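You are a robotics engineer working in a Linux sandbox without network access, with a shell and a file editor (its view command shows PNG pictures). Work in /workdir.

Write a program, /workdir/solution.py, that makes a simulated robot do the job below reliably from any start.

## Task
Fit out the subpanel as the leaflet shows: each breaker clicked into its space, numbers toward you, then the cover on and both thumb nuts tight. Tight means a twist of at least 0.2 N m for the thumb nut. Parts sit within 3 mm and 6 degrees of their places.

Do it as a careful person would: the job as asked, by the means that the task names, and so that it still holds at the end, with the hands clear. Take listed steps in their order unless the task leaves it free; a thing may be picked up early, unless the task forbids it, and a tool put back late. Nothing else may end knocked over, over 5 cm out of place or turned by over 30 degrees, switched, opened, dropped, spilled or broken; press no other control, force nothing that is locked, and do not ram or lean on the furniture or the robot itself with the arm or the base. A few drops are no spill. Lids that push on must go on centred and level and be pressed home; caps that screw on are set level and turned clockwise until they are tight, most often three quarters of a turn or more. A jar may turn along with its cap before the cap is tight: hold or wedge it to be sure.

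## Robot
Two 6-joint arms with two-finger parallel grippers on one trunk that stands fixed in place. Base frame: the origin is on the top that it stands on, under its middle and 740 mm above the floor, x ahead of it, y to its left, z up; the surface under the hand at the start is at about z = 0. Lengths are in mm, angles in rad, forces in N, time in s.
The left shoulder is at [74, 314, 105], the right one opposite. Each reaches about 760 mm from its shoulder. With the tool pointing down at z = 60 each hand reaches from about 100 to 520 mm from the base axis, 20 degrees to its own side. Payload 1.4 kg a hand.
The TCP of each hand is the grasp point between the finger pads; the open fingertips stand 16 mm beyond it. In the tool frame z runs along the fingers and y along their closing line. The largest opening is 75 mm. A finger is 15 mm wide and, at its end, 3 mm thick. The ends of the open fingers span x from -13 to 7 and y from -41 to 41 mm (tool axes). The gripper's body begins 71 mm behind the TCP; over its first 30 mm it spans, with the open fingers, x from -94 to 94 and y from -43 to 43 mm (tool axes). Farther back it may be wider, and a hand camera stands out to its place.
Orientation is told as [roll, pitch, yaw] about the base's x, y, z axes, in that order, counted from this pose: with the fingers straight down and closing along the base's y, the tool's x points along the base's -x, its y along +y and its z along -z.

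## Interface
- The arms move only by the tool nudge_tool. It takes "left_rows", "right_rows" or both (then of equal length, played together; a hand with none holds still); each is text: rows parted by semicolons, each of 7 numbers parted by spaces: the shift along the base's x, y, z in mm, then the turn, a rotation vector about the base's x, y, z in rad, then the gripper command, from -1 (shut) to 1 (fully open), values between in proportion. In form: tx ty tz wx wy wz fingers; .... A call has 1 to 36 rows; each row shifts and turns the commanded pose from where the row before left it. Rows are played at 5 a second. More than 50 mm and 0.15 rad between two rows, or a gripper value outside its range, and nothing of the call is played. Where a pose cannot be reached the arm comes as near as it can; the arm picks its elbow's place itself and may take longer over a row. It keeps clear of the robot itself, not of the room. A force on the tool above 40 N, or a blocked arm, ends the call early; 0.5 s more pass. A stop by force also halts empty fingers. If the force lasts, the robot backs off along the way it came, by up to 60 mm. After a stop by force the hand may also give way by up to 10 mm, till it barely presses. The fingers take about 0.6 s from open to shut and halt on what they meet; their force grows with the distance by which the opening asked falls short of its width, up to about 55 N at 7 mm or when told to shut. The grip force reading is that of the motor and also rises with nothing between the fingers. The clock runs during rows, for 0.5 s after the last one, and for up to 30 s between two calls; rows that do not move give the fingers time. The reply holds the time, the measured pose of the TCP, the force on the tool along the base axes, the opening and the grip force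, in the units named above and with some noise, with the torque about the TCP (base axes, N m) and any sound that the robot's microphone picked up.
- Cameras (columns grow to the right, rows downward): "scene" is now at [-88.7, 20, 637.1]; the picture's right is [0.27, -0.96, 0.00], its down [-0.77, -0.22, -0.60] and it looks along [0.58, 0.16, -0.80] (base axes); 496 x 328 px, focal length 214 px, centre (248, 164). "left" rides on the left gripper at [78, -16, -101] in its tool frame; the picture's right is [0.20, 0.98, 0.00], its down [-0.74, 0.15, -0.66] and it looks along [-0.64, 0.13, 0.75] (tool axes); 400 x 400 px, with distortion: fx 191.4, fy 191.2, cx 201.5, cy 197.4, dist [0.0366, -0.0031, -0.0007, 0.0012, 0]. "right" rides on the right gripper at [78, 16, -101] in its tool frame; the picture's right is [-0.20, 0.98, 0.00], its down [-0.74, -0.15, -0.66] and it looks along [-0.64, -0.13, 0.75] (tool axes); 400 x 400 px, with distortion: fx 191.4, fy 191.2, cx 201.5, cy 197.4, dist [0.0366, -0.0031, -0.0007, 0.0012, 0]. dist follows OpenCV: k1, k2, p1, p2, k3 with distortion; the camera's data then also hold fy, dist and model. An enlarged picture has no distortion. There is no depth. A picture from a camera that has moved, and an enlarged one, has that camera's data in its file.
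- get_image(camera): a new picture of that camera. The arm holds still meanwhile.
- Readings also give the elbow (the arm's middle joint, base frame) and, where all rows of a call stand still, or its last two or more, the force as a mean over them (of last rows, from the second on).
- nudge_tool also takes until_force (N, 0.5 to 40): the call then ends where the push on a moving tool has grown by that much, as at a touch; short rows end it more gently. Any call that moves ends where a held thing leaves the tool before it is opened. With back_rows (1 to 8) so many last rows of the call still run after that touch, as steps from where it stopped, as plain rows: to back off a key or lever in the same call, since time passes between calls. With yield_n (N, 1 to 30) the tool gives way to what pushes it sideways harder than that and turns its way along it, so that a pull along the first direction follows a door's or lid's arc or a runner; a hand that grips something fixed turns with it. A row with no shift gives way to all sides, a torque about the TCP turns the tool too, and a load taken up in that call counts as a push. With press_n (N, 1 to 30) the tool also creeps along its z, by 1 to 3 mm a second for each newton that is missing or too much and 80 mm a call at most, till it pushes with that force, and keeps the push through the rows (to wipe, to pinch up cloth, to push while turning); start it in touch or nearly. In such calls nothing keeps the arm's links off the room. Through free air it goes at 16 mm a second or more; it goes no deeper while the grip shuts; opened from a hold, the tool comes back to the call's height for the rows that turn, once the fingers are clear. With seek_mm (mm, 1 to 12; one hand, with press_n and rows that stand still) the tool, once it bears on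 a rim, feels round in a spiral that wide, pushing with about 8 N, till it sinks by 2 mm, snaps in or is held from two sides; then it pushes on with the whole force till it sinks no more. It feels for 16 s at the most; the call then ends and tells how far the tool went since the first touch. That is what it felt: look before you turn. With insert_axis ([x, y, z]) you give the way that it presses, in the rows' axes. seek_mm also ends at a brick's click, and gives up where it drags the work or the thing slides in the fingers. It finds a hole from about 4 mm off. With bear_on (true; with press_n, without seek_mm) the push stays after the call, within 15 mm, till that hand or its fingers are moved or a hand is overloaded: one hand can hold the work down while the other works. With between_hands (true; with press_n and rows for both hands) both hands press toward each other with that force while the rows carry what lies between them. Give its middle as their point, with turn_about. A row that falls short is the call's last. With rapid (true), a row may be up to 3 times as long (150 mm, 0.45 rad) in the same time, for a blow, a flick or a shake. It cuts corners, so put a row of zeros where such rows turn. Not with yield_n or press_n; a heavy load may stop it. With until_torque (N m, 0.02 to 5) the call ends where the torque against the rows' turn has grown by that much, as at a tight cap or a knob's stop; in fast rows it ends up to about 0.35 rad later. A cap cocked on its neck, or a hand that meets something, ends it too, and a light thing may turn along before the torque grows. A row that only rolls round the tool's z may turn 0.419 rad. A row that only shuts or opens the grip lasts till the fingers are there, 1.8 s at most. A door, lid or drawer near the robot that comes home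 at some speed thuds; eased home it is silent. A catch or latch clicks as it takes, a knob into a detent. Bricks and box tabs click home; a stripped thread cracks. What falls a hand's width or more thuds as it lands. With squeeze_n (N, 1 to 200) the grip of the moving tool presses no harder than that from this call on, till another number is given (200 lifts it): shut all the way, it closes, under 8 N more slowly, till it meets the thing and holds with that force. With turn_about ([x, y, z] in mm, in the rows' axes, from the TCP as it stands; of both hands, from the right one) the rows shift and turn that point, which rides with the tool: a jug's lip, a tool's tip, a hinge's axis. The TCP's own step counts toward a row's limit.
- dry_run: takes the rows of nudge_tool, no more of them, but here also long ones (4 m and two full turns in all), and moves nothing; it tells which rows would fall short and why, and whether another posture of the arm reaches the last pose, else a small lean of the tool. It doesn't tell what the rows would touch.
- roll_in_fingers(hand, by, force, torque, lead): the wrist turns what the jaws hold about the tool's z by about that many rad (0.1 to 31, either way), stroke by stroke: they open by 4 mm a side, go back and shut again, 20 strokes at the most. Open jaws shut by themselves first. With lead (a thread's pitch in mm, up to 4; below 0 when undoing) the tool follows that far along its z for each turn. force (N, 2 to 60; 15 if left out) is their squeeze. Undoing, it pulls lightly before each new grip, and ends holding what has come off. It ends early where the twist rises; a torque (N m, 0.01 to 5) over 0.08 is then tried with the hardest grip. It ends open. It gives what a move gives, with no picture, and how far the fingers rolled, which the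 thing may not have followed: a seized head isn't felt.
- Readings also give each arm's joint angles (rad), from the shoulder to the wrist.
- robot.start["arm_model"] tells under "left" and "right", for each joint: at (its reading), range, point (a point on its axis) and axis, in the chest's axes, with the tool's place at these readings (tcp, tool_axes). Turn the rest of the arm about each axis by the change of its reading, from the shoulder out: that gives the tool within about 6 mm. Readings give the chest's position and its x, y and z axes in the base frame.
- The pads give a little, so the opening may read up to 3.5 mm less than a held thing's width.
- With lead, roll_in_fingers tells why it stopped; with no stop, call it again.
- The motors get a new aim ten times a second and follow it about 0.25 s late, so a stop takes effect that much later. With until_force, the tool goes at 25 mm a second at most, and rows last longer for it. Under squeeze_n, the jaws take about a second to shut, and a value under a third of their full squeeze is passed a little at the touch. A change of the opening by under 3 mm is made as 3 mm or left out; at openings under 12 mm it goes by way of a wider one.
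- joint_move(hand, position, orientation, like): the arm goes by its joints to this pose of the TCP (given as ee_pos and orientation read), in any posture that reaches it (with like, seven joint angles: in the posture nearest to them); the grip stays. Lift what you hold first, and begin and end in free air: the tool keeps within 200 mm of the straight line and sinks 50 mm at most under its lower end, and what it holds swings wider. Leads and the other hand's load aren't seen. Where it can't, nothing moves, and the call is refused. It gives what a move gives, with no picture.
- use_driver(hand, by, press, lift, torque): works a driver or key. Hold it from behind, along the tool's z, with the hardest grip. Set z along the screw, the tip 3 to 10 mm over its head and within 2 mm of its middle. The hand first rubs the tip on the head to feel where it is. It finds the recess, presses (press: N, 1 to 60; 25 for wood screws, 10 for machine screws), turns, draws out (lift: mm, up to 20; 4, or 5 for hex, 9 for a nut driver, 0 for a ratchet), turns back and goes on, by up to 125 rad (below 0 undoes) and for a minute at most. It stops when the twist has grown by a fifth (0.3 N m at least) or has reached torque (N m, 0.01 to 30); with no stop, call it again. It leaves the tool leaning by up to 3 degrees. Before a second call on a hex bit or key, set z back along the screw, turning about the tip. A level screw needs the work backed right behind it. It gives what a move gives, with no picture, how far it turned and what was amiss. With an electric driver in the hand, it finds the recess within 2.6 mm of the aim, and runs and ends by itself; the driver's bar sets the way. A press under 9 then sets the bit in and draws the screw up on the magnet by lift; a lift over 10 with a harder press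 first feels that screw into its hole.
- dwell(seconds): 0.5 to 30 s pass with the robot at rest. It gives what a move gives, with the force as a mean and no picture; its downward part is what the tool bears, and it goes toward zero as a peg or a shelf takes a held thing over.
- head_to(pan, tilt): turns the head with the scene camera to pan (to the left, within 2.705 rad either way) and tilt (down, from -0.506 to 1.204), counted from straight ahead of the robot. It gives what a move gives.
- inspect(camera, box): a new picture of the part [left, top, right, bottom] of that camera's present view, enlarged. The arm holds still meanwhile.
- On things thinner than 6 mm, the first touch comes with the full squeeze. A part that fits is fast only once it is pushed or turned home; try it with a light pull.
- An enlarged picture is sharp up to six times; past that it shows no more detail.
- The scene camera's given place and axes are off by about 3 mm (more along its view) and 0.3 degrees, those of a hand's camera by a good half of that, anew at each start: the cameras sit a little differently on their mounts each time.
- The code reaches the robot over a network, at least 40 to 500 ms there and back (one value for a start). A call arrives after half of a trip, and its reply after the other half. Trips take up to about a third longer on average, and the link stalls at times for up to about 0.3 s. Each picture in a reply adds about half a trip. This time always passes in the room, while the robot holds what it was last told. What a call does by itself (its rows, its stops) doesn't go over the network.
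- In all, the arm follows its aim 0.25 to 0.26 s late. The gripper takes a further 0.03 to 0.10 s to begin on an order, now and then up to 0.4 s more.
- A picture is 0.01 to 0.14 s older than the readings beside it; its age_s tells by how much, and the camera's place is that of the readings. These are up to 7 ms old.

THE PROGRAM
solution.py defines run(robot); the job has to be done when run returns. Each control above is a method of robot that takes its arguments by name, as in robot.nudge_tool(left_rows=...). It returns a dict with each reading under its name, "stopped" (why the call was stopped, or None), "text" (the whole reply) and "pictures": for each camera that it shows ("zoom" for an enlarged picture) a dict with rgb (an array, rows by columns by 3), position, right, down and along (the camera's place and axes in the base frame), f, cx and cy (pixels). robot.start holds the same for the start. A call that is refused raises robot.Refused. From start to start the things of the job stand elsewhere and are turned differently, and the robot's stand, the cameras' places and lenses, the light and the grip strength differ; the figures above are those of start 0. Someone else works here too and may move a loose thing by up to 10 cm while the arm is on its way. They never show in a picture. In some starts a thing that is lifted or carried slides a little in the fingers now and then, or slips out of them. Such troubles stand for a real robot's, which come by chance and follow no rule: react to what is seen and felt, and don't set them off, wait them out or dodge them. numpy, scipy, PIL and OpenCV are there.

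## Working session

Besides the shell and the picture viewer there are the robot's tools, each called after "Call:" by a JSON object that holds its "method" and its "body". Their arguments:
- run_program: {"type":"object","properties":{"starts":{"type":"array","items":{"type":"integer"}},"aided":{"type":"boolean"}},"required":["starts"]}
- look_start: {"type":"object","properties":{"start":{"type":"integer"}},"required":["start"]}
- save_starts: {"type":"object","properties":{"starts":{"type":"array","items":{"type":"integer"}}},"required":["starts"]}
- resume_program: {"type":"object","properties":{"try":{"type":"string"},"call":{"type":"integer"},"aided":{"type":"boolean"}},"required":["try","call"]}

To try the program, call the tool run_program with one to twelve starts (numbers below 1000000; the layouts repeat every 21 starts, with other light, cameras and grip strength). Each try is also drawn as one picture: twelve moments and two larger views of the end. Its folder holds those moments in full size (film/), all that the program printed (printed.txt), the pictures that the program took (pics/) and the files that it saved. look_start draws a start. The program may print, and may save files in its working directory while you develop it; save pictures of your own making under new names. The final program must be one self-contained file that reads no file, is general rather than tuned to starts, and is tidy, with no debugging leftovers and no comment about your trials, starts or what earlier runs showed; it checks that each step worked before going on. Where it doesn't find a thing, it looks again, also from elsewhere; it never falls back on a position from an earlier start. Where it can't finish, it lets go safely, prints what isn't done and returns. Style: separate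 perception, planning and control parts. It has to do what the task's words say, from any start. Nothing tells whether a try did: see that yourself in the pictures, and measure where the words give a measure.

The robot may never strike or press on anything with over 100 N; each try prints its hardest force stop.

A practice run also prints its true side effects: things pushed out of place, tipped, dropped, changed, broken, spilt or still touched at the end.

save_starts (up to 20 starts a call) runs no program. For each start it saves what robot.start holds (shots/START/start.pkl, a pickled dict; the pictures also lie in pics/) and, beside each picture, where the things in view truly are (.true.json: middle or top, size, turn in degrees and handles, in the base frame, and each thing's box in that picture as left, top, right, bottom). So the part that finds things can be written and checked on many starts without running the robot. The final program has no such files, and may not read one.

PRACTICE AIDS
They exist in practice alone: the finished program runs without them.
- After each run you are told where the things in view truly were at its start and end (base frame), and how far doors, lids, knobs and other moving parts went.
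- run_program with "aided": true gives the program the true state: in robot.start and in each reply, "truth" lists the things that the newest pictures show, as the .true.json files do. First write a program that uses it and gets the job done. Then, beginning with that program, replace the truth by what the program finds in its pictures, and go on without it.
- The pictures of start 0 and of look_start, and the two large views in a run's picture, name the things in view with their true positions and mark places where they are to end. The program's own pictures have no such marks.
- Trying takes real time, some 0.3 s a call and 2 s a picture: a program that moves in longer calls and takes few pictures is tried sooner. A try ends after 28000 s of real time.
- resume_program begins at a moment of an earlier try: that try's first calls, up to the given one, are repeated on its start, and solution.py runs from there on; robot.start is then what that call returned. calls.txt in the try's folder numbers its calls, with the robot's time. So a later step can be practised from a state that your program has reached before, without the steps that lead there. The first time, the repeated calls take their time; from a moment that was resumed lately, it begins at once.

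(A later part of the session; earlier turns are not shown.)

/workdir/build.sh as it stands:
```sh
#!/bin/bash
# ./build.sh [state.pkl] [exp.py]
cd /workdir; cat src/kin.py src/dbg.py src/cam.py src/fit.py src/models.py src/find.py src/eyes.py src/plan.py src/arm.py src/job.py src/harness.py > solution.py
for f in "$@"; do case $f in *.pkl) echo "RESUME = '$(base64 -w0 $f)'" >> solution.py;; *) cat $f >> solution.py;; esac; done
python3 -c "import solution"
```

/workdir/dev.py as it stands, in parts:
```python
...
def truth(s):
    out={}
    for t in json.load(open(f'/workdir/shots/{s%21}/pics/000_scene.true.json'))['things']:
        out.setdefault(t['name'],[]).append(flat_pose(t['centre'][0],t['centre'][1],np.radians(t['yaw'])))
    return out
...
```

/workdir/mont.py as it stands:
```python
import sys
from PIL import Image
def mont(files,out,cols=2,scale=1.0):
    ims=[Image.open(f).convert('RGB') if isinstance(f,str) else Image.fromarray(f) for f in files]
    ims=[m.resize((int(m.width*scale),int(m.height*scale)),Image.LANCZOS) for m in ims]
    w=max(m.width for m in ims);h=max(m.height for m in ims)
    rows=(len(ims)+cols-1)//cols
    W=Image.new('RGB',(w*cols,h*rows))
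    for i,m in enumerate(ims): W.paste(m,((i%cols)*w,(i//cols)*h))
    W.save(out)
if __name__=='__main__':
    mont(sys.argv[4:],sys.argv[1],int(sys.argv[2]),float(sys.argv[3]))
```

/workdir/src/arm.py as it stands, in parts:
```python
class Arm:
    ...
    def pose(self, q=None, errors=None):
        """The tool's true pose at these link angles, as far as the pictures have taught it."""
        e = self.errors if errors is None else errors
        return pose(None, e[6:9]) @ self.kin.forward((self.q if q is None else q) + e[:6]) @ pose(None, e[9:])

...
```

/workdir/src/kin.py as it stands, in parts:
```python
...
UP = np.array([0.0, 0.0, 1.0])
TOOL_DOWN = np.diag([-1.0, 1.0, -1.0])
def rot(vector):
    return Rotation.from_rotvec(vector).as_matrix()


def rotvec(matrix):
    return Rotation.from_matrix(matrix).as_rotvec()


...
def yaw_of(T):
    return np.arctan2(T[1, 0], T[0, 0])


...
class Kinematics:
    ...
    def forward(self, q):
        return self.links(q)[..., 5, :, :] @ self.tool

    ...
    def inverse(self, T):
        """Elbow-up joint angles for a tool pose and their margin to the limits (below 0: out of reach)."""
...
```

```bash
cd /workdir && cat src/job.py
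```

```text
SPACES = [("green", 1.5), ("red", 3), ("blue", 4), ("white", 5), ("red", 6), ("yellow", 7), ("blue", 8)]
WEIGHTS = {"cover": 3.0, "nut": 0.3, "green": 1.5}


class Trouble(Exception):
    """A step went wrong in a way that a fresh look and another attempt may mend."""


def raised(T, height):
    return pose(None, UP * height) @ T


class Hand:
    """Takes, carries and puts down things with the working arm."""

    def __init__(self, arm, eyes, planner):
        self.arm, self.eyes, self.planner = arm, eyes, planner
        self.thing, self.grip, self.held = None, None, None

    def follow(self, path, **options):
        if path is None:
            raise Trouble("no way for the arm")
        arrived = self.arm.follow(path, **options)
        if self.thing is not None:
            self.thing.T = self.arm.pose() @ self.held
            if self.arm.gap < 0.5 * self.grip.width:
                self.eyes.things.remove(self.thing)
                self.let_go()
                raise Trouble("it slipped out of the fingers")
        if not arrived:
            raise Trouble("the arm was stopped")

    def go(self, T, speed=35.0):
        """Go to a tool pose round everything that is in the way, leaning if the reach demands it."""
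        arm, goal = self.arm, self.planner.reach(T)
        load = None if self.thing is None else (self.thing.kind, self.held)
        ways = (self.planner.route(arm.q, goal, max(arm.gap, arm.opening), load, [self.thing], room)
                for room in ((22, 10) if goal is not None else ()))
        arm.drag += 0.5 * (Arm.DRAG - arm.drag)
        self.follow(next((way for way in ways if way is not None), None), speed=speed)

    def slide(self, T, speed=10.0, **options):
        """Go straight to a tool pose."""
        self.follow(None if T is None else self.arm.line(T), speed=speed, **options)

    def rise(self, height=55.0):
        """Go straight up as far as the reach allows, then on by leaning."""
        start = self.arm.pose()
        for first in (height, 25.0, 12.0, 0.0):
            path, top = self.arm.line(raised(start, first)), self.planner.above(start, height)
            if path is not None:
                return self.follow(path + ([] if top is None or first == height else [self.arm.solve(top)[0]]), speed=12)

    def let_go(self, wider=16.0):
        """Ease off and open the fingers."""
        arm = self.arm
        self.thing = arm.load = None
        arm.follow([arm.q], rest=0)
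        arm.open_to(min(max(arm.gap + wider, 38), FULL_GAP), 2)

    def approach(self, thing, tool):
        """Look at a thing from above the pose in which the tool is to meet it. Gives its pose as seen."""
        self.go(self.planner.above(tool, 55))
        seen = self.eyes.look_at(thing)
        if seen is None:
            raise Trouble(f"the {thing.kind} is no longer where it was")
        return seen

    def grasp(self, thing, grip, seen):
        arm, tool = self.arm, seen @ grip.T
        near = raised(tool, 28) if arm.line(raised(tool, 28)) else self.planner.above(tool, 28)
        self.slide(near, speed=15)
        arm.settle(near, PAD, tolerance=1.5, tries=2)
        self.slide(raised(tool, 4), speed=8)
        arm.settle(raised(tool, 4), PAD, tolerance=1.1, tries=3)
        self.slide(tool, speed=5)
        miss = apply(tool, PAD) - apply(arm.pose(), PAD)
        print("grasp", thing.kind, miss, arm.force)  #D
        if miss[2] < -5:
            raise Trouble("the fingers came down on something")
        self.close(thing, grip, seen)
        self.rise(40)
        print("lifted", arm.gap, arm.force, 'lag', (arm.command - arm.motor - arm.sag(arm.q)) * 1000)  #D
        self.see_load(spread(2, 2) if grip.steady else spread(3, [4, 4, 12]))

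    def close(self, thing, grip, seen):
        """Shut the fingers on a thing that lies at the pose seen."""
        arm = self.arm
        arm.open_to(0, 2)
        if abs(arm.gap - grip.width) > (3.5 if grip.steady else 9):
            print("gap", arm.gap)  #D
            arm.open_to(grip.opening)
            raise Trouble("the grip missed")
        held = inv(arm.pose()) @ seen @ grip.T @ inv(grip.held)
        held[1, 3] = inv(grip.held)[1, 3]
        self.thing, self.grip, self.held = thing, grip, held
        arm.load = WEIGHTS.get(thing.kind, 0.8), apply(held, [0, 0, 10])

    def lower(self, seat, beyond):
        """Lower the held thing gently onto a seat. Gives how far off the seat it came to rest."""
        self.slide(raised(seat, -beyond) @ inv(self.held), speed=6)
        miss = twist_between(seat, self.thing.T)
        print("  down", dg(miss), self.arm.force)  #D
        return miss

    def press_home(self, seat, grip, aside, latched):
        """Press a breaker down by its shoulders, so far aside of its middle, until so many breakers are latched.
        It takes only when it stands straight, so the last pushes rock it."""
        arm = self.arm
        tip = np.array([np.clip(-1 - 60 * grip.T[2, 0], -7, 5), 0, 17.5])
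        tool = seat @ pose(None, (aside - apply(grip.T, tip)[0], 0, 0)) @ grip.T
        self.slide(raised(tool, 3), speed=5)
        arm.settle(raised(tool, 3), tip, tolerance=1.2, tries=2)
        self.slide(raised(tool, -3), speed=5)
        for down, across in ((15, -0.5), (21, -0.5), (27, -0.5), (29, -3), (29, 3), (33, 0), (33, -5), (33, 5)):
            if arm.snaps - arm.pops < latched or down == 15:
                arm.press(seat[:3, :3] @ [across, 0, -down], tip, 3)
                print("  press", down, across, apply(inv(seat) @ arm.pose(), tip), arm.force)  #D
        for down in (10, 0):
            arm.press(-down * UP, tip, 2)

    def twist(self, path, torque, push):
        """Turn the gripped nut along a stroke. Gives whether it stood firm against this torque three times running."""
        arm, firm, slow = self.arm, 0, True
        for _ in range(12):
            start = arm.q[5]
            ahead = [q for q in path if q[5] < start - 0.03]
            if len(ahead) < 3 or arm.gap < 20 or firm == 3:
                break
            arm.follow(ahead[:3] if slow else ahead, speed=7 if slow else 15, rest=0,
                       until_torque=torque if slow else 0.2, push=(-push * UP, PAD))
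            slow = "torque" in arm.halt
            firm = firm + 1 if slow and start - arm.q[5] < 0.15 else 0
        return firm == 3

    def tighten(self, nut, seat):
        """Turn a nut clockwise, stroke by stroke, until it is down on its seat and stands firm."""
        arm, planner = self.arm, self.planner
        grip, turns = max(((grip, planner.stroke(nut, seat, grip.T, 44)) for grip in TWISTING), key=lambda way: len(way[1]) // 4)
        if len(turns) < 8:
            raise Trouble("the nut can't be turned from here")
        if np.linalg.norm(apply(arm.pose(), PAD) - apply(seat @ grip.T, PAD)) > 15:
            arm.open_to(44, 1)
            self.go(planner.above(turns[-1] @ grip.T, 30))
        at, turned, firm = seat, 0.0, False
        height = nut.T[2, 3] - seat[2, 3]

        def stroke():
            return [arm.solve(pose(None, (at[:3, 3] - seat[:3, 3]) * [1, 1, 0]) @ T @ grip.T)[0] for T in turns]

        for count in range(int(65 / (0.1 * len(turns)))):
            self.follow([q for q in stroke()[::-1] if q[5] > arm.q[5]] or stroke()[:1])
            if count % 3 == 0 or firm:
                at = self.eyes.look_at_nut(nut, raised(seat, max(height - turned / (2 * np.pi), 0)))
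                if at is None:
                    self.eyes.things.remove(nut)
                    raise Trouble("the nut isn't on its stud")
            if firm and at[2, 3] > seat[2, 3] + 2:
                raise Trouble("the nut has jammed above its seat")
            if firm:
                nut.T = seat
                return self.rise(45)
            path = stroke()
            arm.settle(arm.pose(path[0]), PAD, tolerance=2.0, tries=2)
            arm.open_to(0, 2)
            if abs(arm.gap - grip.width) < 3.5:
                start = arm.q[5]
                firm = self.twist(path, 0.33 if turned < 45 else 0.24, 3.0 * (turned < 4))
                turned += start - arm.q[5]
                print("  stroke", count, "%.1f" % turned, firm, arm.gap, apply(inv(seat) @ arm.pose(), PAD))  #D
            self.let_go(44 - arm.gap)
        raise Trouble("the nut doesn't come tight")

    def see_load(self, cov, view=None):
        """Measure how the thing lies in the fingers."""
        view = view or self.eyes.view_of(self.thing)
        around = carried(cov, inv(pose(None, apply(inv(self.held), PAD))))
        held = self.eyes.in_hand(view, self.thing, self.held, around)
        if held is None:
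            held = self.eyes.in_hand(view, self.thing, self.held, 9 * around)
        if held is not None:
            self.held = held
        self.thing.T = self.arm.pose() @ self.held

    def put_down(self, spot):
        arm, thing = self.arm, self.thing
        self.go(self.planner.above(spot @ inv(self.held), 25))
        self.see_load(spread(1.5, 2))
        tool = spot @ inv(self.held)
        self.slide(raised(tool, 8))
        arm.settle(raised(tool, 8), self.held[:3, 3], tolerance=2, tries=2)
        self.slide(raised(tool, -4), speed=5)
        thing.T, thing.doubt = level(thing.T), 4.0
        self.let_go()
        self.rise()

    def drag(self, cover):
        """Draw the cover nearer with the fingertips."""
        arm, plan = self.arm, self.planner.drag_for(cover)
        if plan is not None:
            arm.open_to(0, 1)
            seen = self.approach(cover, plan[0])
            plan = self.planner.drag_for(cover)
        if plan is None:
            raise Trouble("the cover is out of reach")
        tool, shift = plan
        tip = FINGERTIP[(FINGERTIP @ tool[2, :3]).argmin()]
        print("drag", apply(inv(cover.T) @ tool, tip), shift, np.arccos(-tool[2, 2]))  #D
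        self.go(raised(tool, 14))
        arm.settle(raised(tool, 10), tip, tolerance=2.5, tries=2)
        self.slide(raised(tool, -3), speed=5)
        start, way = arm.pose(), unit(shift)
        arm.press(-6 * UP, tip)
        self.follow(arm.line(pose(None, shift) @ start, start), speed=9, push=(4 * way - 9 * UP, tip))
        went = np.linalg.norm(arm.pose()[:2, 3] - start[:2, 3])
        print("  dragged", went, arm.force)  #D
        cover.T, cover.doubt = dragged(cover.T, apply(inv(cover.T) @ start, tip)[:2], way[:2], 0.93 * went, 0.9)[-1], 16.0
        self.follow([arm.q], rest=0)
        self.rise(70)
        if self.eyes.look_at(cover) is None:
            raise Trouble("the cover didn't follow the fingers")

    def take(self, thing, goal):
        """Get a thing into a grip with which it can be set at its goal, moving it or its neighbours first if need be."""
        planner, looked, seen = self.planner, None, None
        for _ in range(14):
            if thing not in self.eyes.things:
                raise Trouble(f"the {thing.kind} is no longer where it was")
            move = planner.next_move(thing, goal)
            if move is None and thing.kind == "cover":
                self.drag(thing)
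                continue
            if move is None:
                raise Trouble(f"the {thing.kind} is out of reach")
            item, grip, spot = move
            tool = item.T @ grip.T
            print("move", item.kind, desc(grip), None if spot is None else spot[:2, 3])  #D
            offset = twist_between(planner.above(tool, 55), self.arm.pose())
            if self.arm.opening != grip.opening:
                self.arm.open_to(grip.opening, 1)
            if looked is not item or np.linalg.norm(offset[:3]) > 20 or np.linalg.norm(offset[3:]) > 0.25:
                looked, seen = item, self.approach(item, tool)
                continue
            self.grasp(item, grip, seen)
            off = apply(inv(self.held), PAD) - apply(grip.held, PAD)
            print("  off", off)  #D
            if spot is None and (item.kind not in PAINT or off[0] > -3.5 and off[2] < 6):
                return
            spot = level(seen) if spot is None else spot
            if not planner.allows(spot @ inv(self.held), grip.opening, planner.obstacles([item])):
                other = planner.spot_for(item, [(grip, inv(self.held))], GRIPS[item.kind][:12], yaw_of(goal))
                spot = level(seen) if other is None else other[1]
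            self.put_down(spot)
            looked = None
        raise Trouble(f"no good grip on the {thing.kind}")


class Job:
    """The steps of the leaflet, each checked before the next."""

    def __init__(self, robot):
        self.arms = [Arm(robot, side) for side in ("left", "right")]
        self.eyes = Eyes(robot, self.arms)
        self.hand, self.planner, self.done = None, None, 0

    @property
    def arm(self):
        return self.arms[0]

    @property
    def panel(self):
        return self.eyes.all("panel")[0]

    def prepare(self):
        """Find everything, choose the arm, and teach it its errors over the panel."""
        eyes = self.eyes
        views = eyes.survey()
        if not eyes.all("panel") or not eyes.all("leaflet"):
            raise Trouble("the panel or its leaflet isn't in sight")
        self.arms.sort(key=lambda arm: np.linalg.norm(arm.kin.base - self.panel.T[:3, 3]))
        self.arms[1].park()
        self.planner = Planner(*self.arms, eyes.things)
        feet = [arm.kin.base[:2] for arm in self.arms]
        self.planner.table = table_outline(views, feet + [np.zeros(2)] + [thing.T[:2, 3] for thing in eyes.things])
        self.hand = Hand(self.arm, eyes, self.planner)
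        self.arm.open_to(66, 1)
        for x, lean in ((-30, 0.3), (60, 0.0)):
            tools = [self.panel.T @ flat_pose(0, 0, turn) @ pose(None, (x, 0, 0)) @ Grip(0, lean, 125, 0).T for turn in (0, np.pi)]
            self.hand.go(max(tools, key=lambda T: self.arm.solve(T)[1] + 9 * (self.planner.reach(T) is not None)))
            if eyes.sight_panel(eyes.hand_view()) is None:
                raise Trouble("the hand's camera doesn't see the panel")
        if eyes.missing():
            eyes.survey()

    def search(self, kind):
        """Look for missing things from the head and from places all over the table, until one of this kind is free."""
        eyes, base = self.eyes, self.arm.kin.base
        places = [T for T in (self.panel.T @ flat_pose(x, y, 0) for x in (250, -250, 430, -430, 0) for y in (0, -190, 170))
                  if self.planner.on_table(T[:2, 3]) > 20]
        for count, place in enumerate([None] + places):
            if any(not thing.fitted for thing in eyes.all(kind)):
                return
            if place is not None:
                out = place[:3, 3] - base
                at = base + unit(out) * np.clip(np.linalg.norm(out) - 60, 230, 520) + UP * 170
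                try:
                    self.hand.go(pose(rot(UP * np.arctan2(out[1], out[0])) @ TOOL_DOWN, at))
                except Trouble:
                    continue
                eyes.look_round()
            if count % 3 == 0 and kind in eyes.missing():
                eyes.survey()
        raise Trouble(f"no {kind} is in sight")

    def fetch(self, kind, place):
        """Take the nearest loose thing of a kind, to be set at a place in the panel."""
        self.search(kind)
        thing = min((thing for thing in self.eyes.all(kind) if not thing.fitted),
                    key=lambda thing: np.linalg.norm(thing.T[:3, 3] - self.arm.kin.base))
        self.hand.take(thing, self.panel.T @ place)
        return thing

    def sight(self, points=None):
        """Measure the panel and the held thing in one picture. Gives the panel's pose as the hand sees it."""
        hand = self.hand
        view = self.eyes.hand_view(None if points is None else apply(self.panel.T, points), 10)
        seen = self.eyes.sight_panel(view, hand.thing)
        if seen is None:
            raise Trouble("the panel isn't where it was")
        if hand.thing is not None:
            hand.see_load(spread(1, 1.2), view)
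        return seen

    def align(self, place, points=None, tolerance=0.8):
        """Bring the held thing to a pose over the panel, looking as often as needed. Gives the panel's pose as seen."""
        hand, seen = self.hand, self.sight(points)
        for _ in range(3):
            self.arm.settle(seen @ place @ inv(hand.held), hand.held[:3, 3], tolerance=0.8 * tolerance, tries=5)
            seen = self.sight(points)
            miss = twist_between(seen @ place, self.arm.pose() @ hand.held)
            print("  aligned", dg(miss))  #D
            if np.abs(miss[:2]).max() < tolerance:
                break
        return seen

    def fit_breaker(self, colour, space):
        hand, arm = self.hand, self.arm
        place = pose(None, ((space - 4.5) * PITCH, 0, SEAT_Z))
        breaker = self.fetch(colour, place)
        aside = pose(None, (min(space - 1.5, 1) * 11, 0, 0))
        hand.go(raised(self.panel.T @ aside @ place, 88) @ inv(hand.held))
        hand.go(raised(self.sight() @ aside @ place, 28) @ inv(hand.held), speed=15)
        region = apply(place, [(x, y, z) for x in (-45, 45) for y in (-66, 66) for z in (0, 80)])
        for _ in range(4):
            seat = self.align(raised(place, 20), region) @ place
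            snaps, pops = arm.snaps, arm.pops
            if hand.lower(seat, 3)[2] < 5:
                grip = hand.grip
                hand.let_go(7)
                hand.press_home(seat, grip, 0 if colour == "green" else -4, snaps - pops + 1)
                if arm.snaps > snaps:
                    break
                hand.slide(raised(seat @ grip.T, 2), speed=5)
                arm.settle(raised(seat @ grip.T, 1), PAD, tolerance=1.0)
                hand.close(breaker, grip, seat)
            hand.slide(raised(seat, 24) @ inv(hand.held))
        else:
            raise Trouble(f"the {colour} breaker doesn't click into its space")
        breaker.T, breaker.fitted = self.panel.T @ place, True
        hand.rise(45)
        self.press_loose_breakers(grip)

    def press_loose_breakers(self, grip):
        """If a catch was heard to let go, press on the fitted breakers until it takes hold again."""
        hand, arm = self.hand, self.arm
        fitted = sorted((thing for thing in self.eyes.things if thing.fitted and thing.kind in PAINT),
                        key=lambda thing: -apply(inv(self.panel.T), thing.T[:3, 3])[0])
        for breaker in fitted:
            tool = self.planner.above(breaker.T @ grip.T, 35)
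            if arm.snaps - arm.pops < len(fitted) and tool is not None:
                hand.go(tool)
                seat = self.sight() @ inv(self.panel.T) @ breaker.T
                arm.settle(raised(seat @ grip.T, 20), PAD, tolerance=1.0)
                hand.press_home(seat, grip, 0, len(fitted))
                hand.rise(45)
        arm.snaps, arm.pops = len(fitted), 0

    def fit_cover(self):
        hand, arm = self.hand, self.arm
        place = pose(None, (0, 0, RIM_Z))
        cover = self.fetch("cover", place)
        mark(self, "cover_in_hand")  #D
        hand.go(raised(self.panel.T @ place, 45) @ inv(hand.held), speed=20)
        for x, y in ((0, 0), (0, 0), (1.3, 0), (-1.3, 0), (0, 1.3), (0, -1.3)):
            seat = self.align(pose(None, (x, y, 26)) @ place, tolerance=0.7) @ pose(None, (x, y, 0)) @ place
            miss = hand.lower(seat, 5)
            if miss[2] < 6 and np.abs(miss[3:5]).max() < 0.03:
                break
            hand.slide(raised(seat, 28) @ inv(hand.held))
        else:
            raise Trouble("the cover doesn't go over its studs")
        hand.let_go()
        cover.T = self.panel.T @ place
        hand.rise(45)
        cover.fitted = True
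        self.sight()

    def start_nut(self, stud):
        """Set a nut on a stud and turn it till the thread takes it. Gives the nut and its seat."""
        hand, arm, eyes = self.hand, self.arm, self.eyes
        nut = self.fetch("nut", flat_pose(*stud, 0, THREAD_Z))
        mark(self, "nut_in_hand")  #D
        hover = self.planner.stroke(nut, self.panel.T @ flat_pose(*stud, 0, STUD_Z + 15), inv(hand.held), 25)
        if not hover:
            raise Trouble("the stud is out of reach")
        place = flat_pose(*stud, yaw_of(inv(self.panel.T) @ hover[len(hover) // 8]))
        hand.go(raised(self.panel.T @ place, STUD_Z + 28) @ inv(hand.held))
        for x, y in ((0, 0), (0, 0), (1.5, 0), (-1.5, 0), (0, 1.5), (0, -1.5)):
            foot = self.align(raised(place, STUD_Z + 14), tolerance=1.5) @ place
            view = eyes.hand_view(apply(foot, [(0, 0, TIGHT_Z), (0, 0, STUD_Z + 35)]), 12)
            hand.see_load(spread([1, 1, 0.5], 0.7), view)
            foot = eyes.sight_stud(view, foot, nut)
            aim = foot @ pose(None, (x, y, 0))
            arm.settle(raised(aim, STUD_Z + 5) @ inv(hand.held), hand.held[:3, 3], tolerance=0.6, tries=4)
            hand.lower(raised(aim, THREAD_Z), 0)
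            turns = self.planner.stroke(nut, raised(aim, THREAD_Z), inv(hand.held), 25)
            path = [q for q in (arm.solve(T @ inv(hand.held))[0] for T in turns) if q[5] < arm.q[5] - 0.05]
            hand.follow(path, push=(-4 * UP, hand.held[:3, 3]))
            miss = apply(inv(raised(foot, THREAD_Z)), nut.T[:3, 3])
            print("  started", miss, len(path))  #D
            if np.linalg.norm(miss[:2]) < 6 and miss[2] < 3:
                hand.let_go(19)
                nut.T, nut.fitted = self.panel.T @ flat_pose(*stud, 0, THREAD_Z), True
                return nut
            hand.rise(20)
            hand.go(raised(self.panel.T @ place, STUD_Z + 20) @ inv(hand.held))
        raise Trouble("the nut doesn't go onto its stud")

    def fit_nut(self, stud):
        seat = self.panel.T @ flat_pose(*stud, 0, TIGHT_Z)
        on = [nut for nut in self.eyes.all("nut") if nut.fitted and np.linalg.norm(nut.T[:2, 3] - seat[:2, 3]) < 20]
        nut = on[0] if on else self.start_nut(stud)
        mark(self, "nut_started")  #D
        self.hand.tighten(nut, self.panel.T @ flat_pose(*stud, 0, TIGHT_Z))

    def steps(self):
        yield "finding the parts", self.prepare
        for colour, space in SPACES:
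            yield f"the {colour} breaker in space {int(space)}", lambda: self.fit_breaker(colour, space)
        yield "the cover", self.fit_cover
        for name, stud in zip(("first", "second"), STUDS):
            yield f"the {name} thumb nut", lambda: self.fit_nut(stud)

    def recover(self):
        """Get back to an empty hand in free air."""
        hand = self.hand
        if hand is None:
            return
        hand.rise(40)
        if hand.thing is not None:
            found = self.planner.spot_for(hand.thing, [(hand.grip, inv(hand.held))], GRIPS[hand.thing.kind][:12], yaw_of(self.panel.T))
            if found is not None:
                hand.put_down(found[1])

    def carry_out(self):
        for name, step in islice(self.steps(), self.done, None):
            for _ in range(6):
                try:
                    print("=== %s  t=%.0f" % (name, self.arm.reply["time_s"]))  #D
                    step()
                    break
                except Trouble as trouble:
                    print(f"Trouble with {name}: {trouble}.")
                    self.recover()
            else:
                print(f"Not done: {name}, and the steps after it.")
                return
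            self.done += 1
            mark(self, "step%d" % self.done)  #D
        print("Done.")


def run(robot):
    Job(robot).carry_out()
```

```bash
cd /workdir && grep -n -A28 "=== the blue" runs/023_start1/printed.txt | sed -n 1,60p | cut -c1-330; echo ------; tail -30 runs/023_start12/printed.txt | cut -c1-330
```

```text
62:=== the blue breaker in space 4  t=129
63-move blue B0.4 [136. -54.]
64-look blue 0.8 213 True [ 9.5  3.2 10.8  0.8 -1.   1.6]
65-   turned 0.68
66-move blue B0.6 [164. -54.]
67-   REPLY {'left hand out of reach, approached as far as the arm can': 'row 6 (row 6: the arm would meet the other arm; short by 6.0 mm and 0.017 rad)'}
68-Trouble with the blue breaker in space 4: the arm was stopped.
69:=== the blue breaker in space 4  t=149
70-move blue B0.6 [164. -54.]
71-   REPLY {'left hand out of reach, approached as far as the arm can': 'row 7 (row 7: the arm would meet the other arm; short by 11.0 mm and 0.035 rad)'}
72-Trouble with the blue breaker in space 4: the arm was stopped.
73:=== the blue breaker in space 4  t=155
74-move blue B0.6 [164. -54.]
75-   REPLY {'left hand out of reach, approached as far as the arm can': 'row 6 (row 6: the arm would meet the other arm; short by 10.0 mm and 0.035 rad)'}
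76-Trouble with the blue breaker in space 4: the arm was stopped.
77:=== the blue breaker in space 4  t=161
78-move blue B0.6 [164. -54.]
79-   REPLY {'left hand out of reach, approached as far as the arm can': 'row 6 (row 6: the arm would meet the other arm; short by 14.0 mm and 0.052 rad)'}
80-Trouble with the blue breaker in space 4: the arm was stopped.
81:=== the blue breaker in space 4  t=167
82-move blue B0.6 [164. -54.]
83-   REPLY {'left hand out of reach, approached as far as the arm can': 'row 5 (row 5: the arm would meet the other arm; short by 13.0 mm and 0.052 rad)'}
84-Trouble with the blue breaker in space 4: the arm was stopped.
85:=== the blue breaker in space 4  t=173
86-move blue B0.6 [164. -54.]
87-   REPLY {'left hand out of reach, approached as far as the arm can': 'row 5 (row 5: the arm would meet the other arm; short by 7.0 mm and 0.017 rad)'}
88-Trouble with the blue breaker in space 4: the arm was stopped.
89-Not done: the blue breaker in space 4, and the steps after it.
------
Trouble with the green breaker in space 1: the fingers came down on something.
=== the green breaker in space 1  t=57
move green A0.0 [248. -26.]
look green 0.79 554 True [ 1.   0.7  4.5 -0.6 -2.4 -0.3]
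   turned 0.52
move green A0.0 [248. -26.]
grasp green [-1.7 -3.7 -9.1] [-8.4 -7.8 13.3]
Trouble with the green breaker in space 1: the fingers came down on something.
=== the green breaker in space 1  t=73
move green A0.0 [248. -26.]
look green 0.8 555 True [-0.3 -0.   4.7 -0.7 -2.4 -0.1]
   turned 0.54
move green A0.0 [248. -26.]
grasp green [-3.2 -6.5 -7.2] [-4.9 -6.4 14.3]
Trouble with the green breaker in space 1: the fingers came down on something.
=== the green breaker in space 1  t=90
move green A0.0 [248. -26.]
look green 0.79 554 True [ 0.2  0.   4.6 -0.6 -2.3 -0. ]
   turned 0.53
move green A0.0 [248. -26.]
grasp green [ -3.3  -5.3 -10.3] [-7.  -7.3 14. ]
Trouble with the green breaker in space 1: the fingers came down on something.
=== the green breaker in space 1  t=107
move green A0.0 [248. -26.]
look green 0.79 553 True [ 0.1  0.   4.9 -0.5 -2.3  0.3]
   turned 0.52
move green A0.0 [248. -26.]
grasp green [-3.6 -6.6 -7.8] [-5.  -6.1 13.2]
Trouble with the green breaker in space 1: the fingers came down on something.
Not done: the green breaker in space 1, and the steps after it.
```

```bash
cd /workdir && cat t5.py && tail -32 runs/023_start17/printed.txt | cut -c1-260; python3 - <<'E'
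from dev import *
for s in range(21):
    try: t=truth(s)
    except Exception as e: print(s,'none'); continue
    print(s,' '.join(f"{k[:9]}({T[0,3]:.0f},{T[1,3]:.0f},{np.degrees(yaw_of(T)):.0f})" for k,v in t.items() for T in v))
E
```

```text
from dev import *
import time
names={'kitchen subpanel':'panel','panel cover':'cover','thumb nut':'nut','subpanel leaflet':'leaflet'}
class Th:
    def __init__(s,k,T): s.kind,s.T,s.fitted=k,T,False
class R: pass
ORDER=[("green",1.5),("red",3),("blue",4),("white",5),("red",6),("yellow",7),("blue",8)]
def setup(s):
    r=R(); r.start=pickle.load(open(f'shots/{s}/start.pkl','rb'))
    th=[Th(names.get(k,k.split()[0]),T) for k,v in truth(s).items() for T in v]; P=th[0].T
    arms=sorted([Arm(r,x) for x in('left','right')],key=lambda a:np.linalg.norm(a.kin.base-P[:3,3]))
    arms[1].q=np.array([arms[1].q[0],-1.0,1.7,1.3,np.pi/2,0]); arm=arms[0]; pl=Planner(arm,arms[1],th)
    v=View(r.start['pictures']['scene']); v.shades=shades(v.blurred(.7))
    pl.table=table_outline([v],[t.T[:2,3] for t in th]+[(60,300),(60,-300),(0,0)])
    return arm,pl,th,P
def desc(g):
    z=g.T[:3,2]; y=g.held[:3,1]; sk=np.linalg.norm(rotvec(g.T[:3,:3]@g.held[:3,:3].T))
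    return ('A' if abs(y[1])>.7 else 'B')+f'{np.arccos(-z[2]):.1f}'+(f's{sk:.1f}' if sk>.01 else '')
if __name__=='__main__':
  for s in [int(a) for a in sys.argv[1:]] or [s for s in range(20) if s!=16]:
    t0=time.time(); arm,pl,th,P=setup(s)
    jobs=[(k,pose(None,((n-4.5)*PITCH,0,SEAT_Z))) for k,n in ORDER]+[('cover',pose(None,(0,0,RIM_Z)))]+[('nut',pose(None,(x,y,77))) for x,y in STUDS]
    out=[]
    for k,L in jobs:
        t=min((t for t in th if t.kind==k and not t.fitted),key=lambda t:np.linalg.norm(arm.kin.base-t.T[:3,3])); G=P@L; o=k[:3]
        for i in range(6):
            m=pl.next_move(t,G)
            if m is None and k=='cover':
                d=pl.drag_for(t)
                if d:
                    T,sh=d; pt=apply(inv(t.T)@T,[0,0,17])[:2]; L_=np.linalg.norm(sh); t.T=dragged(t.T,pt,sh[:2]/L_,L_*.93,.9)[-1]; o+=f' drag{L_:.0f}/{np.arccos(-T[2,2]):.1f}'; continue
            if m is None: o+=' ???'; break
            o+=' '+('' if m[0] is t else m[0].kind[:3]+':')+desc(m[1])
            if m[2] is None: break
            m[0].T=m[2]
        out.append(o); t.T=G; t.fitted=True
    print(s,f'{time.time()-t0:.0f}s','|'.join(out),flush=True)
  down [-1.9  0.5  6.5 -0.2 -0.8  0.1] [ 2.2 -0.8  7.1]
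  started [ 0.  -0.9 -2.8] 32
nut 0.73 244 [-0.5 -0.8  0.1  0.   0.3  0. ]
  stroke 0 0.2 True 24.1 [ 1.2 -0.2 12.4]
nut 0.74 228 [-1.1 -0.1  0.2  0.2  0.3 -0. ]
Trouble with the first thumb nut: the nut has jammed above its seat.
=== the first thumb nut  t=570
nut 0.74 264 [-1.4 -0.2  0.1  0.1  0.3 -0.1]
  stroke 0 0.2 True 23.9 [-0.9  2.2 12.5]
nut 0.73 257 [-0.5 -0.7  0.1  0.1  0.4 -0. ]
Trouble with the first thumb nut: the nut has jammed above its seat.
=== the first thumb nut  t=604
nut 0.74 252 [-0.5 -0.7  0.3  0.2  0.3 -0.1]
  stroke 0 0.2 True 23.9 [-0.9  1.9 11.9]
nut 0.73 259 [-0.5 -0.6  0.5  0.1  0.3 -0.1]
Trouble with the first thumb nut: the nut has jammed above its seat.
=== the first thumb nut  t=636
nut 0.74 263 [-0.1 -0.6  0.3  0.1  0.3 -0.1]
  stroke 0 0.2 True 23.9 [-1.3  2.2 12.4]
nut 0.77 250 [-0.8 -0.5  0.1  0.1  0.3 -0. ]
Trouble with the first thumb nut: the nut has jammed above its seat.
=== the first thumb nut  t=669
nut 0.74 256 [-0.2 -0.7  0.2  0.1  0.3 -0.1]
  stroke 0 0.2 True 24.1 [-1.2  2.4 13.1]
nut 0.75 244 [-0.4 -0.6  0.3  0.1  0.4 -0. ]
Trouble with the first thumb nut: the nut has jammed above its seat.
=== the first thumb nut  t=705
nut 0.75 248 [-0.5 -0.5  0.2  0.1  0.2 -0. ]
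  stroke 0 0.2 True 24.1 [ 1.  -0.1 14. ]
nut 0.74 256 [-1.  -0.5  0.3  0.1  0.3 -0. ]
Trouble with the first thumb nut: the nut has jammed above its seat.
Not done: the first thumb nut, and the steps after it.
0 kitchen s(411,128,-140) panel cov(769,305,-136) green dou(140,-14,-157) red break(570,318,-173) red break(243,4,-139) blue brea(118,-198,-153) blue brea(568,510,-159) white bre(466,418,-154) yellow br(668,547,-106) thumb nut(274,-66,-143) thumb nut(167,-100,-165) subpanel (551,-157,-123)
1 kitchen s(355,185,-143) panel cov(787,239,-122) green dou(127,-37,-148) red break(505,353,-114) red break(224,-10,-126) blue brea(115,-188,-120) blue brea(589,506,-101) white bre(615,371,-114) yellow br(712,479,-146) thumb nut(416,-17,-156) thumb nut(232,-123,-167) subpanel (570,-126,-123)
2 kitchen s(396,241,-125) panel cov(741,375,-133) green dou(56,95,-107) red break(518,424,-150) red break(151,150,-103) blue brea(137,-6,-145) blue brea(680,541,-141) white bre(537,530,-158) yellow br(612,630,-102) thumb nut(373,-25,-117) thumb nut(243,83,-131) subpanel (573,-45,-142)
3 kitchen s(387,176,-134) panel cov(768,300,-147) green dou(139,-22,-102) red break(460,398,-115) red break(162,100,-138) blue brea(118,-188,-166) blue brea(556,422,-129) white bre(544,341,-114) yellow br(697,540,-130) thumb nut(435,-98,-147) thumb nut(334,-69,-133) subpanel (587,-182,-134)
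4 kitchen s(415,193,-126) panel cov(820,261,-136) green dou(133,127,-170) red break(634,339,-143) red break(231,34,-114) blue brea(110,14,-127) blue brea(648,431,-124) white bre(530,449,-120) yellow br(792,513,-132) thumb nut(279,-18,-144) thumb nut(189,-22,-141) subpanel (594,-65,-155)
5 kitchen s(412,151,-146) panel cov(747,291,-133) green dou(149,93,-136) red break(472,413,-137) red break(247,23,-144) blue brea(132,8,-119) blue brea(548,492,-160) white bre(564,364,-111) yellow br(646,538,-93) thumb nut(433,-93,-125) thumb nut(217,-63,-164) subpanel (572,-143,-136)
6 kitchen s(438,165,-137) panel cov(817,321,-140) green dou(94,44,-141) red break(570,363,-139) red break(179,109,-108) blue brea(122,-64,-124) blue brea(638,457,-149) white bre(472,463,-157) yellow br(740,546,-119) thumb nut(300,17,-118) thumb nut(296,-67,-137) subpanel (558,-124,-124)
7 kitchen s(397,208,-134) panel cov(754,312,-124) green dou(75,77,-154) red break(547,410,-166) red break(194,120,-118) blue brea(131,-37,-155) blue brea(663,495,-127) white bre(503,546,-119) yellow br(649,584,-139) thumb nut(282,23,-118) thumb nut(199,7,-120) subpanel (523,4,-135)
8 kitchen s(403,216,-128) panel cov(790,345,-148) green dou(162,-12,-143) red break(517,424,-134) red break(251,14,-129) blue brea(88,71,-160) blue brea(658,489,-133) white bre(582,473,-142) yellow br(658,580,-158) thumb nut(431,-1,-160) thumb nut(224,-56,-120) subpanel (589,-133,-140)
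9 kitchen s(404,246,-134) panel cov(773,384,-144) green dou(80,77,-120) red break(537,428,-126) red break(219,109,-135) blue brea(134,-23,-115) blue brea(626,558,-150) white bre(523,544,-102) yellow br(678,590,-147) thumb nut(213,47,-172) thumb nut(297,55,-166) subpanel (531,-41,-142)
10 kitchen s(319,245,-140) panel cov(688,349,-146) green dou(19,127,-120) red break(468,393,-110) red break(147,79,-154) blue brea(92,-62,-140) blue brea(607,531,-171) white bre(406,511,-136) yellow br(544,669,-94) thumb nut(212,16,-114) thumb nut(179,-48,-134) subpanel (454,8,-137)
11 kitchen s(360,270,-140) panel cov(784,344,-149) green dou(149,0,-140) red break(489,481,-142) red break(250,106,-136) blue brea(85,-84,-148) blue brea(683,534,-160) white bre(590,499,-131) yellow br(602,623,-159) thumb nut(195,84,-161) thumb nut(233,50,-119) subpanel (503,-38,-155)
12 kitchen s(364,277,-143) panel cov(661,458,-134) green dou(2,188,-125) red break(416,510,-140) red break(185,168,-131) blue brea(137,-31,-141) blue brea(507,680,-125) white bre(460,595,-102) yellow br(590,713,-151) thumb nut(265,63,-161) thumb nut(43,89,-142) subpanel (534,25,-122)
13 kitchen s(394,137,-142) panel cov(752,340,-136) green dou(116,-20,-151) red break(553,282,-129) red break(136,81,-116) blue brea(86,-146,-116) blue brea(621,496,-141) white bre(452,410,-101) yellow br(565,449,-127) thumb nut(222,-42,-147) thumb nut(209,12,-157) subpanel (672,-70,-135)
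14 kitchen s(345,-168,-97) panel cov(482,184,-80) green dou(253,-450,-115) red break(163,-3,-95) red break(255,-376,-102) blue brea(249,-590,-115) blue brea(232,225,-88) white bre(247,148,-55) yellow br(170,287,-56) thumb nut(503,-296,-112) thumb nut(358,-408,-79) subpanel (658,-355,-98)
15 kitchen s(359,339,-142) panel cov(725,440,-134) green dou(114,136,-149) red break(515,492,-139) red break(233,176,-120) blue brea(147,11,-151) blue brea(622,562,-162) white bre(423,559,-129) yellow br(569,679,-141) thumb nut(331,49,-141) thumb nut(213,76,-165) subpanel (615,37,-136)
16 none
17 kitchen s(379,-281,-45) panel cov(311,127,-38) green dou(503,-521,-36) red break(155,-176,-50) red break(495,-425,-44) blue brea(729,-447,-63) blue brea(126,34,-15) white bre(165,-49,-45) yellow br(67,-120,-23) thumb nut(586,-283,-11) thumb nut(540,-445,-15) subpanel (671,-58,-39)
18 kitchen s(392,181,-131) panel cov(753,175,-145) green dou(111,18,-126) red break(489,428,-175) red break(173,85,-163) blue brea(163,-200,-118) blue brea(562,511,-127) white bre(587,396,-142) yellow br(628,557,-111) thumb nut(410,-60,-174) thumb nut(236,-27,-134) subpanel (512,-190,-126)
19 kitchen s(396,217,-136) panel cov(826,289,-131) green dou(162,46,-138) red break(623,339,-102) red break(254,61,-116) blue brea(119,-16,-159) blue brea(684,466,-145) white bre(478,423,-105) yellow br(713,528,-137) thumb nut(360,-67,-113) thumb nut(321,13,-130) subpanel (617,-93,-121)
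20 none
```

```bash
cd /workdir && ls runs/023_start1/*.pkl runs/023_start12/*.pkl runs/023_start17/*.pkl; head -30 runs/023_start12/printed.txt | cut -c1-300; grep -il dry_run runs/*/printed.txt *.py | head; python3 - <<'E'
from dev import *
st=pickle.load(open('shots/1/start.pkl','rb'))
print(st.keys()); print(st['arm_model']['left'])
print(st['text'][:1500])
E
```

```text
runs/023_start1/state_step1_18.pkl
runs/023_start1/state_step2_52.pkl
runs/023_start1/state_step3_84.pkl
runs/023_start12/state_step1_18.pkl
runs/023_start17/state_cover_in_hand_327.pkl
runs/023_start17/state_nut_in_hand_363.pkl
runs/023_start17/state_nut_started_378.pkl
runs/023_start17/state_nut_started_394.pkl
runs/023_start17/state_nut_started_412.pkl
runs/023_start17/state_nut_started_429.pkl
runs/023_start17/state_nut_started_446.pkl
runs/023_start17/state_nut_started_465.pkl
runs/023_start17/state_step1_30.pkl
runs/023_start17/state_step2_60.pkl
runs/023_start17/state_step3_102.pkl
runs/023_start17/state_step4_135.pkl
runs/023_start17/state_step5_168.pkl
runs/023_start17/state_step6_203.pkl
runs/023_start17/state_step7_232.pkl
runs/023_start17/state_step8_312.pkl
runs/023_start17/state_step9_345.pkl
=== finding the parts  t=0
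found panel [365. 276.] -143
leaflet [649.3 115.9] -155 2.11 0.27 207
leaflet [513.    8.5] -126 2.76 0.95 245
leaflet [529.6  10.4] -119 2.78 0.95 245
found leaflet [536.  26.] -122
found cover [661. 458.] -134
found green [  3. 187.] -124
found red [415. 508.] -139
found red [185. 169.] -130
found blue [506. 679.] -123
found blue [139. -33.] -141
found yellow [588. 710.] -149
found white [459. 593.] -102
found nut [42. 90.] 17
found nut [264.  64.] -10
panel 0.8 479 [-6.1 10.6  0.8  4.2  1.5  2.4]
panel 0.79 598 [ 2.6  2.1  0.8  0.5 -0.5 -0.1]
=== the green breaker in space 1  t=23
move green A0.0 [248. -26.]
look green 0.87 425 True [16.3 -7.4  4.5 -0.7 -2.2 -0.6]
   turned 0.61
move green A0.0 [248. -26.]
   REPLY {'left hand out of reach, approached as far as the arm can': "row 2 (row 2: the arm would meet the robot's body; short by 3.0 mm and 0.0 rad)"}
Trouble with the green breaker in space 1: the arm was stopped.
=== the green breaker in space 1  t=43
move green A0.0 [248. -26.]
look green 0.81 560 True [-1.   0.4  4.9 -0.8 -2.2  0.3]
   turned 0.56
move green A0.0 [248. -26.]
dict_keys(['stopped', 'text', 'time_s', 'left_ee_pos', 'left_orientation', 'left_contact_force', 'left_torque', 'left_finger_gap', 'left_grasp_force', 'left_joint angles', 'left_elbow', 'right_ee_pos', 'right_orientation', 'right_contact_force', 'right_torque', 'right_finger_gap', 'right_grasp_force', 'right_joint angles', 'right_elbow', 'chest position', 'chest axes', 'head pan, tilt', 'pictures', 'arm_model'])
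{'at': [-0.86411, 0.43965, 0.0, 1.38178, 1.32697, 1.57882, -0.84945], 'range': [[-2.58309, 3.01942], [-1.53589, 2.05949], [0.0, 0.0], [0.03491, 3.05433], [-1.53589, 1.53589], [0.03491, 3.10669], [-2.05949, 2.05949]], 'point': [[60.0, 300.0, -40.9], [73.0, 315.2, 0.0], [73.0, 315.2, 0.0], [146.0, 400.6, 238.9], [309.8, 592.5, 236.3], [335.1, 622.1, 162.0], [309.0, 592.1, 127.0]], 'axis': [[0.0, 0.0, -1.0], [-0.7605, 0.6494, 0.0], [0.0, 0.0, 0.0], [-0.7605, 0.6494, 0.0], [-0.7605, 0.6494, 0.0], [0.6493, 0.7605, -0.0068], [0.0106, -0.0001, 0.9999]], 'slides': [False, False, False, False, False, False, False], 'tcp': [263.7, 591.5, -3.5], 'tool_axes': [[-0.9998, -0.0146, 0.0106], [-0.0146, 0.9999, 0.0002], [-0.0106, 0.0001, -0.9999]]}
time_s: 0.0
left_ee_pos: [263.8, 591.5, 101.6]
left_orientation: [0.0, 0.01, 0.014]
left_contact_force: [-0.1, -0.4, 0.2]
left_torque: [0.01, 0.02, 0.01]
left_finger_gap: 74.9
left_grasp_force: 0.0
left_joint angles: [-0.864, 0.44, 0.0, 1.382, 1.326, 1.58, -0.85]
left_elbow: [146.0, 401.1, 343.9]
right_ee_pos: [305.6, -294.4, 127.6]
right_orientation: [0.014, 0.004, -0.002]
right_contact_force: [-0.2, 0.7, -0.2]
right_torque: [0.03, -0.01, -0.04]
right_finger_gap: 74.9
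right_grasp_force: 0.1
right_joint angles: [0.012, 0.068, 0.0, 1.745, 1.332, 1.557, 0.012]
right_elbow: [98.0, -300.1, 368.0]
chest position: [0.0, 0.1, 105.2]
chest axes: [[1.0, 0.0, 0.0], [0.0, 1.0, 0.0], [0.0, 0.0, 1.0]]
head pan, tilt: [0.101, 1.037]
```

```bash
cd /workdir && cat > exp.py <<'E'
def EXPERIMENT(job):
    import time
    arm, idle, r = job.arm, job.arms[1], job.eyes.robot
    rnd = np.random.default_rng(1)
    out = []
    def rows(Ts):
        last, o = arm.kin.forward(arm.command), []
        for T in Ts:
            o.append(" ".join("%.5f" % v for v in np.r_[T[:3,3]-last[:3,3], rotvec(T[:3,:3]@last[:3,:3].T), 0.5])); last = T
        return ";".join(o)
    for name, centre in (("idle", idle.kin.base), ("own", arm.kin.base), ("mast", np.zeros(3))):
        n = 0
        while n < 70:
            a = rnd.uniform(-np.pi, np.pi)
            d = np.array([np.cos(a), np.sin(a), 0])
            z = rnd.uniform(45, 130)
            start = centre + d * (260 if name != "mast" else 200) + UP * z
            if start[0] < -20 or abs(start[1]) > 560: continue
            o = start - arm.kin.base
            R = rot(UP*np.arctan2(o[1], o[0])) @ rot([0, -rnd.uniform(-0.1, 0.7 if name=="idle" else 0.3), 0]) @ TOOL_DOWN @ rot(UP*rnd.uniform(-1.9, 1.9))
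            Ts = [pose(R, start - d*7*k) for k in range(31)]
            sol = [arm.kin.inverse(T) for T in Ts]
            good = next((k for k, (q, m) in enumerate(sol) if m < 0.03), 31)
            if good < 12: continue
            q0 = sol[0][0]
            pre = [arm.kin.forward(arm.command + (q0 - arm.command) * s) for s in (0.25, 0.5, 0.75)]
            try:
                rep = r.dry_run(**{arm.side + "_rows": rows(pre + Ts[:good])})
            except r.Refused as e:
                print("refused", e); n += 1; continue
            if n < 3: print(name, {k: v for k, v in rep.items() if k in ('text',)}, list(rep))
            out.append((name, [q for q, _ in sol[:good]], rep["text"]))
            n += 1
    pickle.dump((out, idle.q), open("probe.pkl", "wb"))
E
./build.sh runs/023_start1/state_step1_18.pkl exp.py
```

```text
(no output)
```

Call:
{"method": "resume_program", "body": {"try": "023_start1", "call": 18}}

```text
start 1: the program ran to its end; ended at 72 s after 210 calls; force stops 0; side effects: none; picture: runs/024_start1/film.png
truly, at the start (base frame, mm): kitchen subpanel middle [355.0, 185.0, 45.0], turned -143.0 degrees; panel cover middle [787.0, 239.0, 11.0], turned -122.0 degrees; green double breaker middle [127.0, -37.0, 36.0], turned -148.0 degrees; red breaker middle [505.0, 353.0, 36.0], turned -114.0 degrees; blue breaker middle [115.0, -188.0, 36.0], turned -120.0 degrees; white breaker middle [615.0, 371.0, 36.0], turned -114.0 degrees; red breaker middle [224.0, -10.0, 36.0], turned -126.0 degrees; yellow breaker middle [712.0, 479.0, 36.0], turned -146.0 degrees; blue breaker middle [589.0, 506.0, 36.0], turned -101.0 degrees; thumb nut middle [416.0, -17.0, 8.0], turned -156.0 degrees; thumb nut middle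 [232.0, -123.0, 8.0], turned -167.0 degrees; subpanel leaflet middle [570.0, -126.0, 133.0], turned -123.0 degrees
truly, at the end (base frame, mm): kitchen subpanel middle [355.0, 185.0, 45.0], turned -143.0 degrees; panel cover middle [787.0, 239.0, 11.0], turned -122.0 degrees; green double breaker middle [127.0, -37.0, 36.0], turned -148.0 degrees; red breaker middle [505.0, 353.0, 36.0], turned -114.0 degrees; blue breaker middle [115.0, -188.0, 36.0], turned -120.0 degrees; white breaker middle [615.0, 371.0, 36.0], turned -114.0 degrees; red breaker middle [224.0, -10.0, 36.0], turned -126.0 degrees; yellow breaker middle [712.0, 479.0, 36.0], turned -146.0 degrees; thumb nut middle [416.0, -17.0, 8.0], turned -156.0 degrees; thumb nut middle [232.0, -123.0, 8.0], turned -167.0 degrees; subpanel leaflet middle [570.0, -126.0, 133.0], turned -123.0 degrees
idle {'text': 'left hand would fall short: row 23, 24, 25, 26, 27 (row 23: the arm would meet the other arm; short by 8.0 mm and 0.0 rad; no clear posture reaches the last pose from here)'} ['stopped', 'text', 'left hand would fall short', 'pictures']
idle {'text': 'left hand would fall short: row 25, 26, 27, 28, 29, 30, 31, 32, 33, 34 (row 25: the arm would meet the other arm; short by 9.0 mm and 0.0 rad; no clear posture reaches the last pose from here)'} ['stopped', 'text', 'left hand would fall short', 'pictures']
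idle {'text': 'left hand would fall short: row 19, 20, 21, 22, 23, 24, 25, 26, 27, 28, 29, 30, 31, 32, 33, 34 (row 19: the arm would meet the other arm; short by 9.0 mm and 0.0 rad; no clear posture reaches the last pose from here)'} ['stopped', 'text', 'left hand would fall short', 'pictures']
own {'text': "left hand would fall short: row 24, 25, 26, 27, 28, 29, 30, 31, 32, 33, 34 (row 24: the arm would meet the robot's body; short by 10.0 mm and 0.0 rad; no clear posture reaches the last pose from here)"} ['stopped', 'text', 'left hand would fall short', 'pictures']
own {'text': "left hand would fall short: row 26, 27, 28, 29 (row 26: the arm would meet the robot's body; short by 3.0 mm and 0.0 rad; no clear posture reaches the last pose from here)"} ['stopped', 'text', 'left hand would fall short', 'pictures']
own {'text': "left hand would fall short: row 25, 26, 27, 28, 29, 30, 31 (row 25: the arm would meet the robot's body; short by 7.0 mm and 0.0 rad; no clear posture reaches the last pose from here)"} ['stopped', 'text', 'left hand would fall short', 'pictures']
mast {'text': "left hand would fall short: row 20, 21, 22, 23, 24, 25, 26, 27, 28, 29, 30, 31, 32, 33, 34 (row 20: the arm would meet the robot's body; short by 5.0 mm and 0.0 rad; no clear posture reaches the last pose from here)"} ['stopped', 'text', 'left hand would fall short', 'pictures']
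mast {'text': "left hand would fall short: row 22, 23, 24, 25, 26, 27, 28, 29, 30, 31, 32, 33, 34 (row 22: the arm would meet the robot's body; short by 10.0 mm and 0.0 rad; no clear posture reaches the last pose from here)"} ['stopped', 'text', 'left hand would fall short', 'pictures']
mast {'text': "left hand would fall short: row 20, 21, 22, 23, 24, 25, 26, 27, 28, 29, 30, 31, 32, 33, 34 (row 20: the arm would meet the robot's body; short by 6.0 mm and 0.0 rad; no clear posture reaches the last pose from here)"} ['stopped', 'text', 'left hand would fall short', 'pictures']
```

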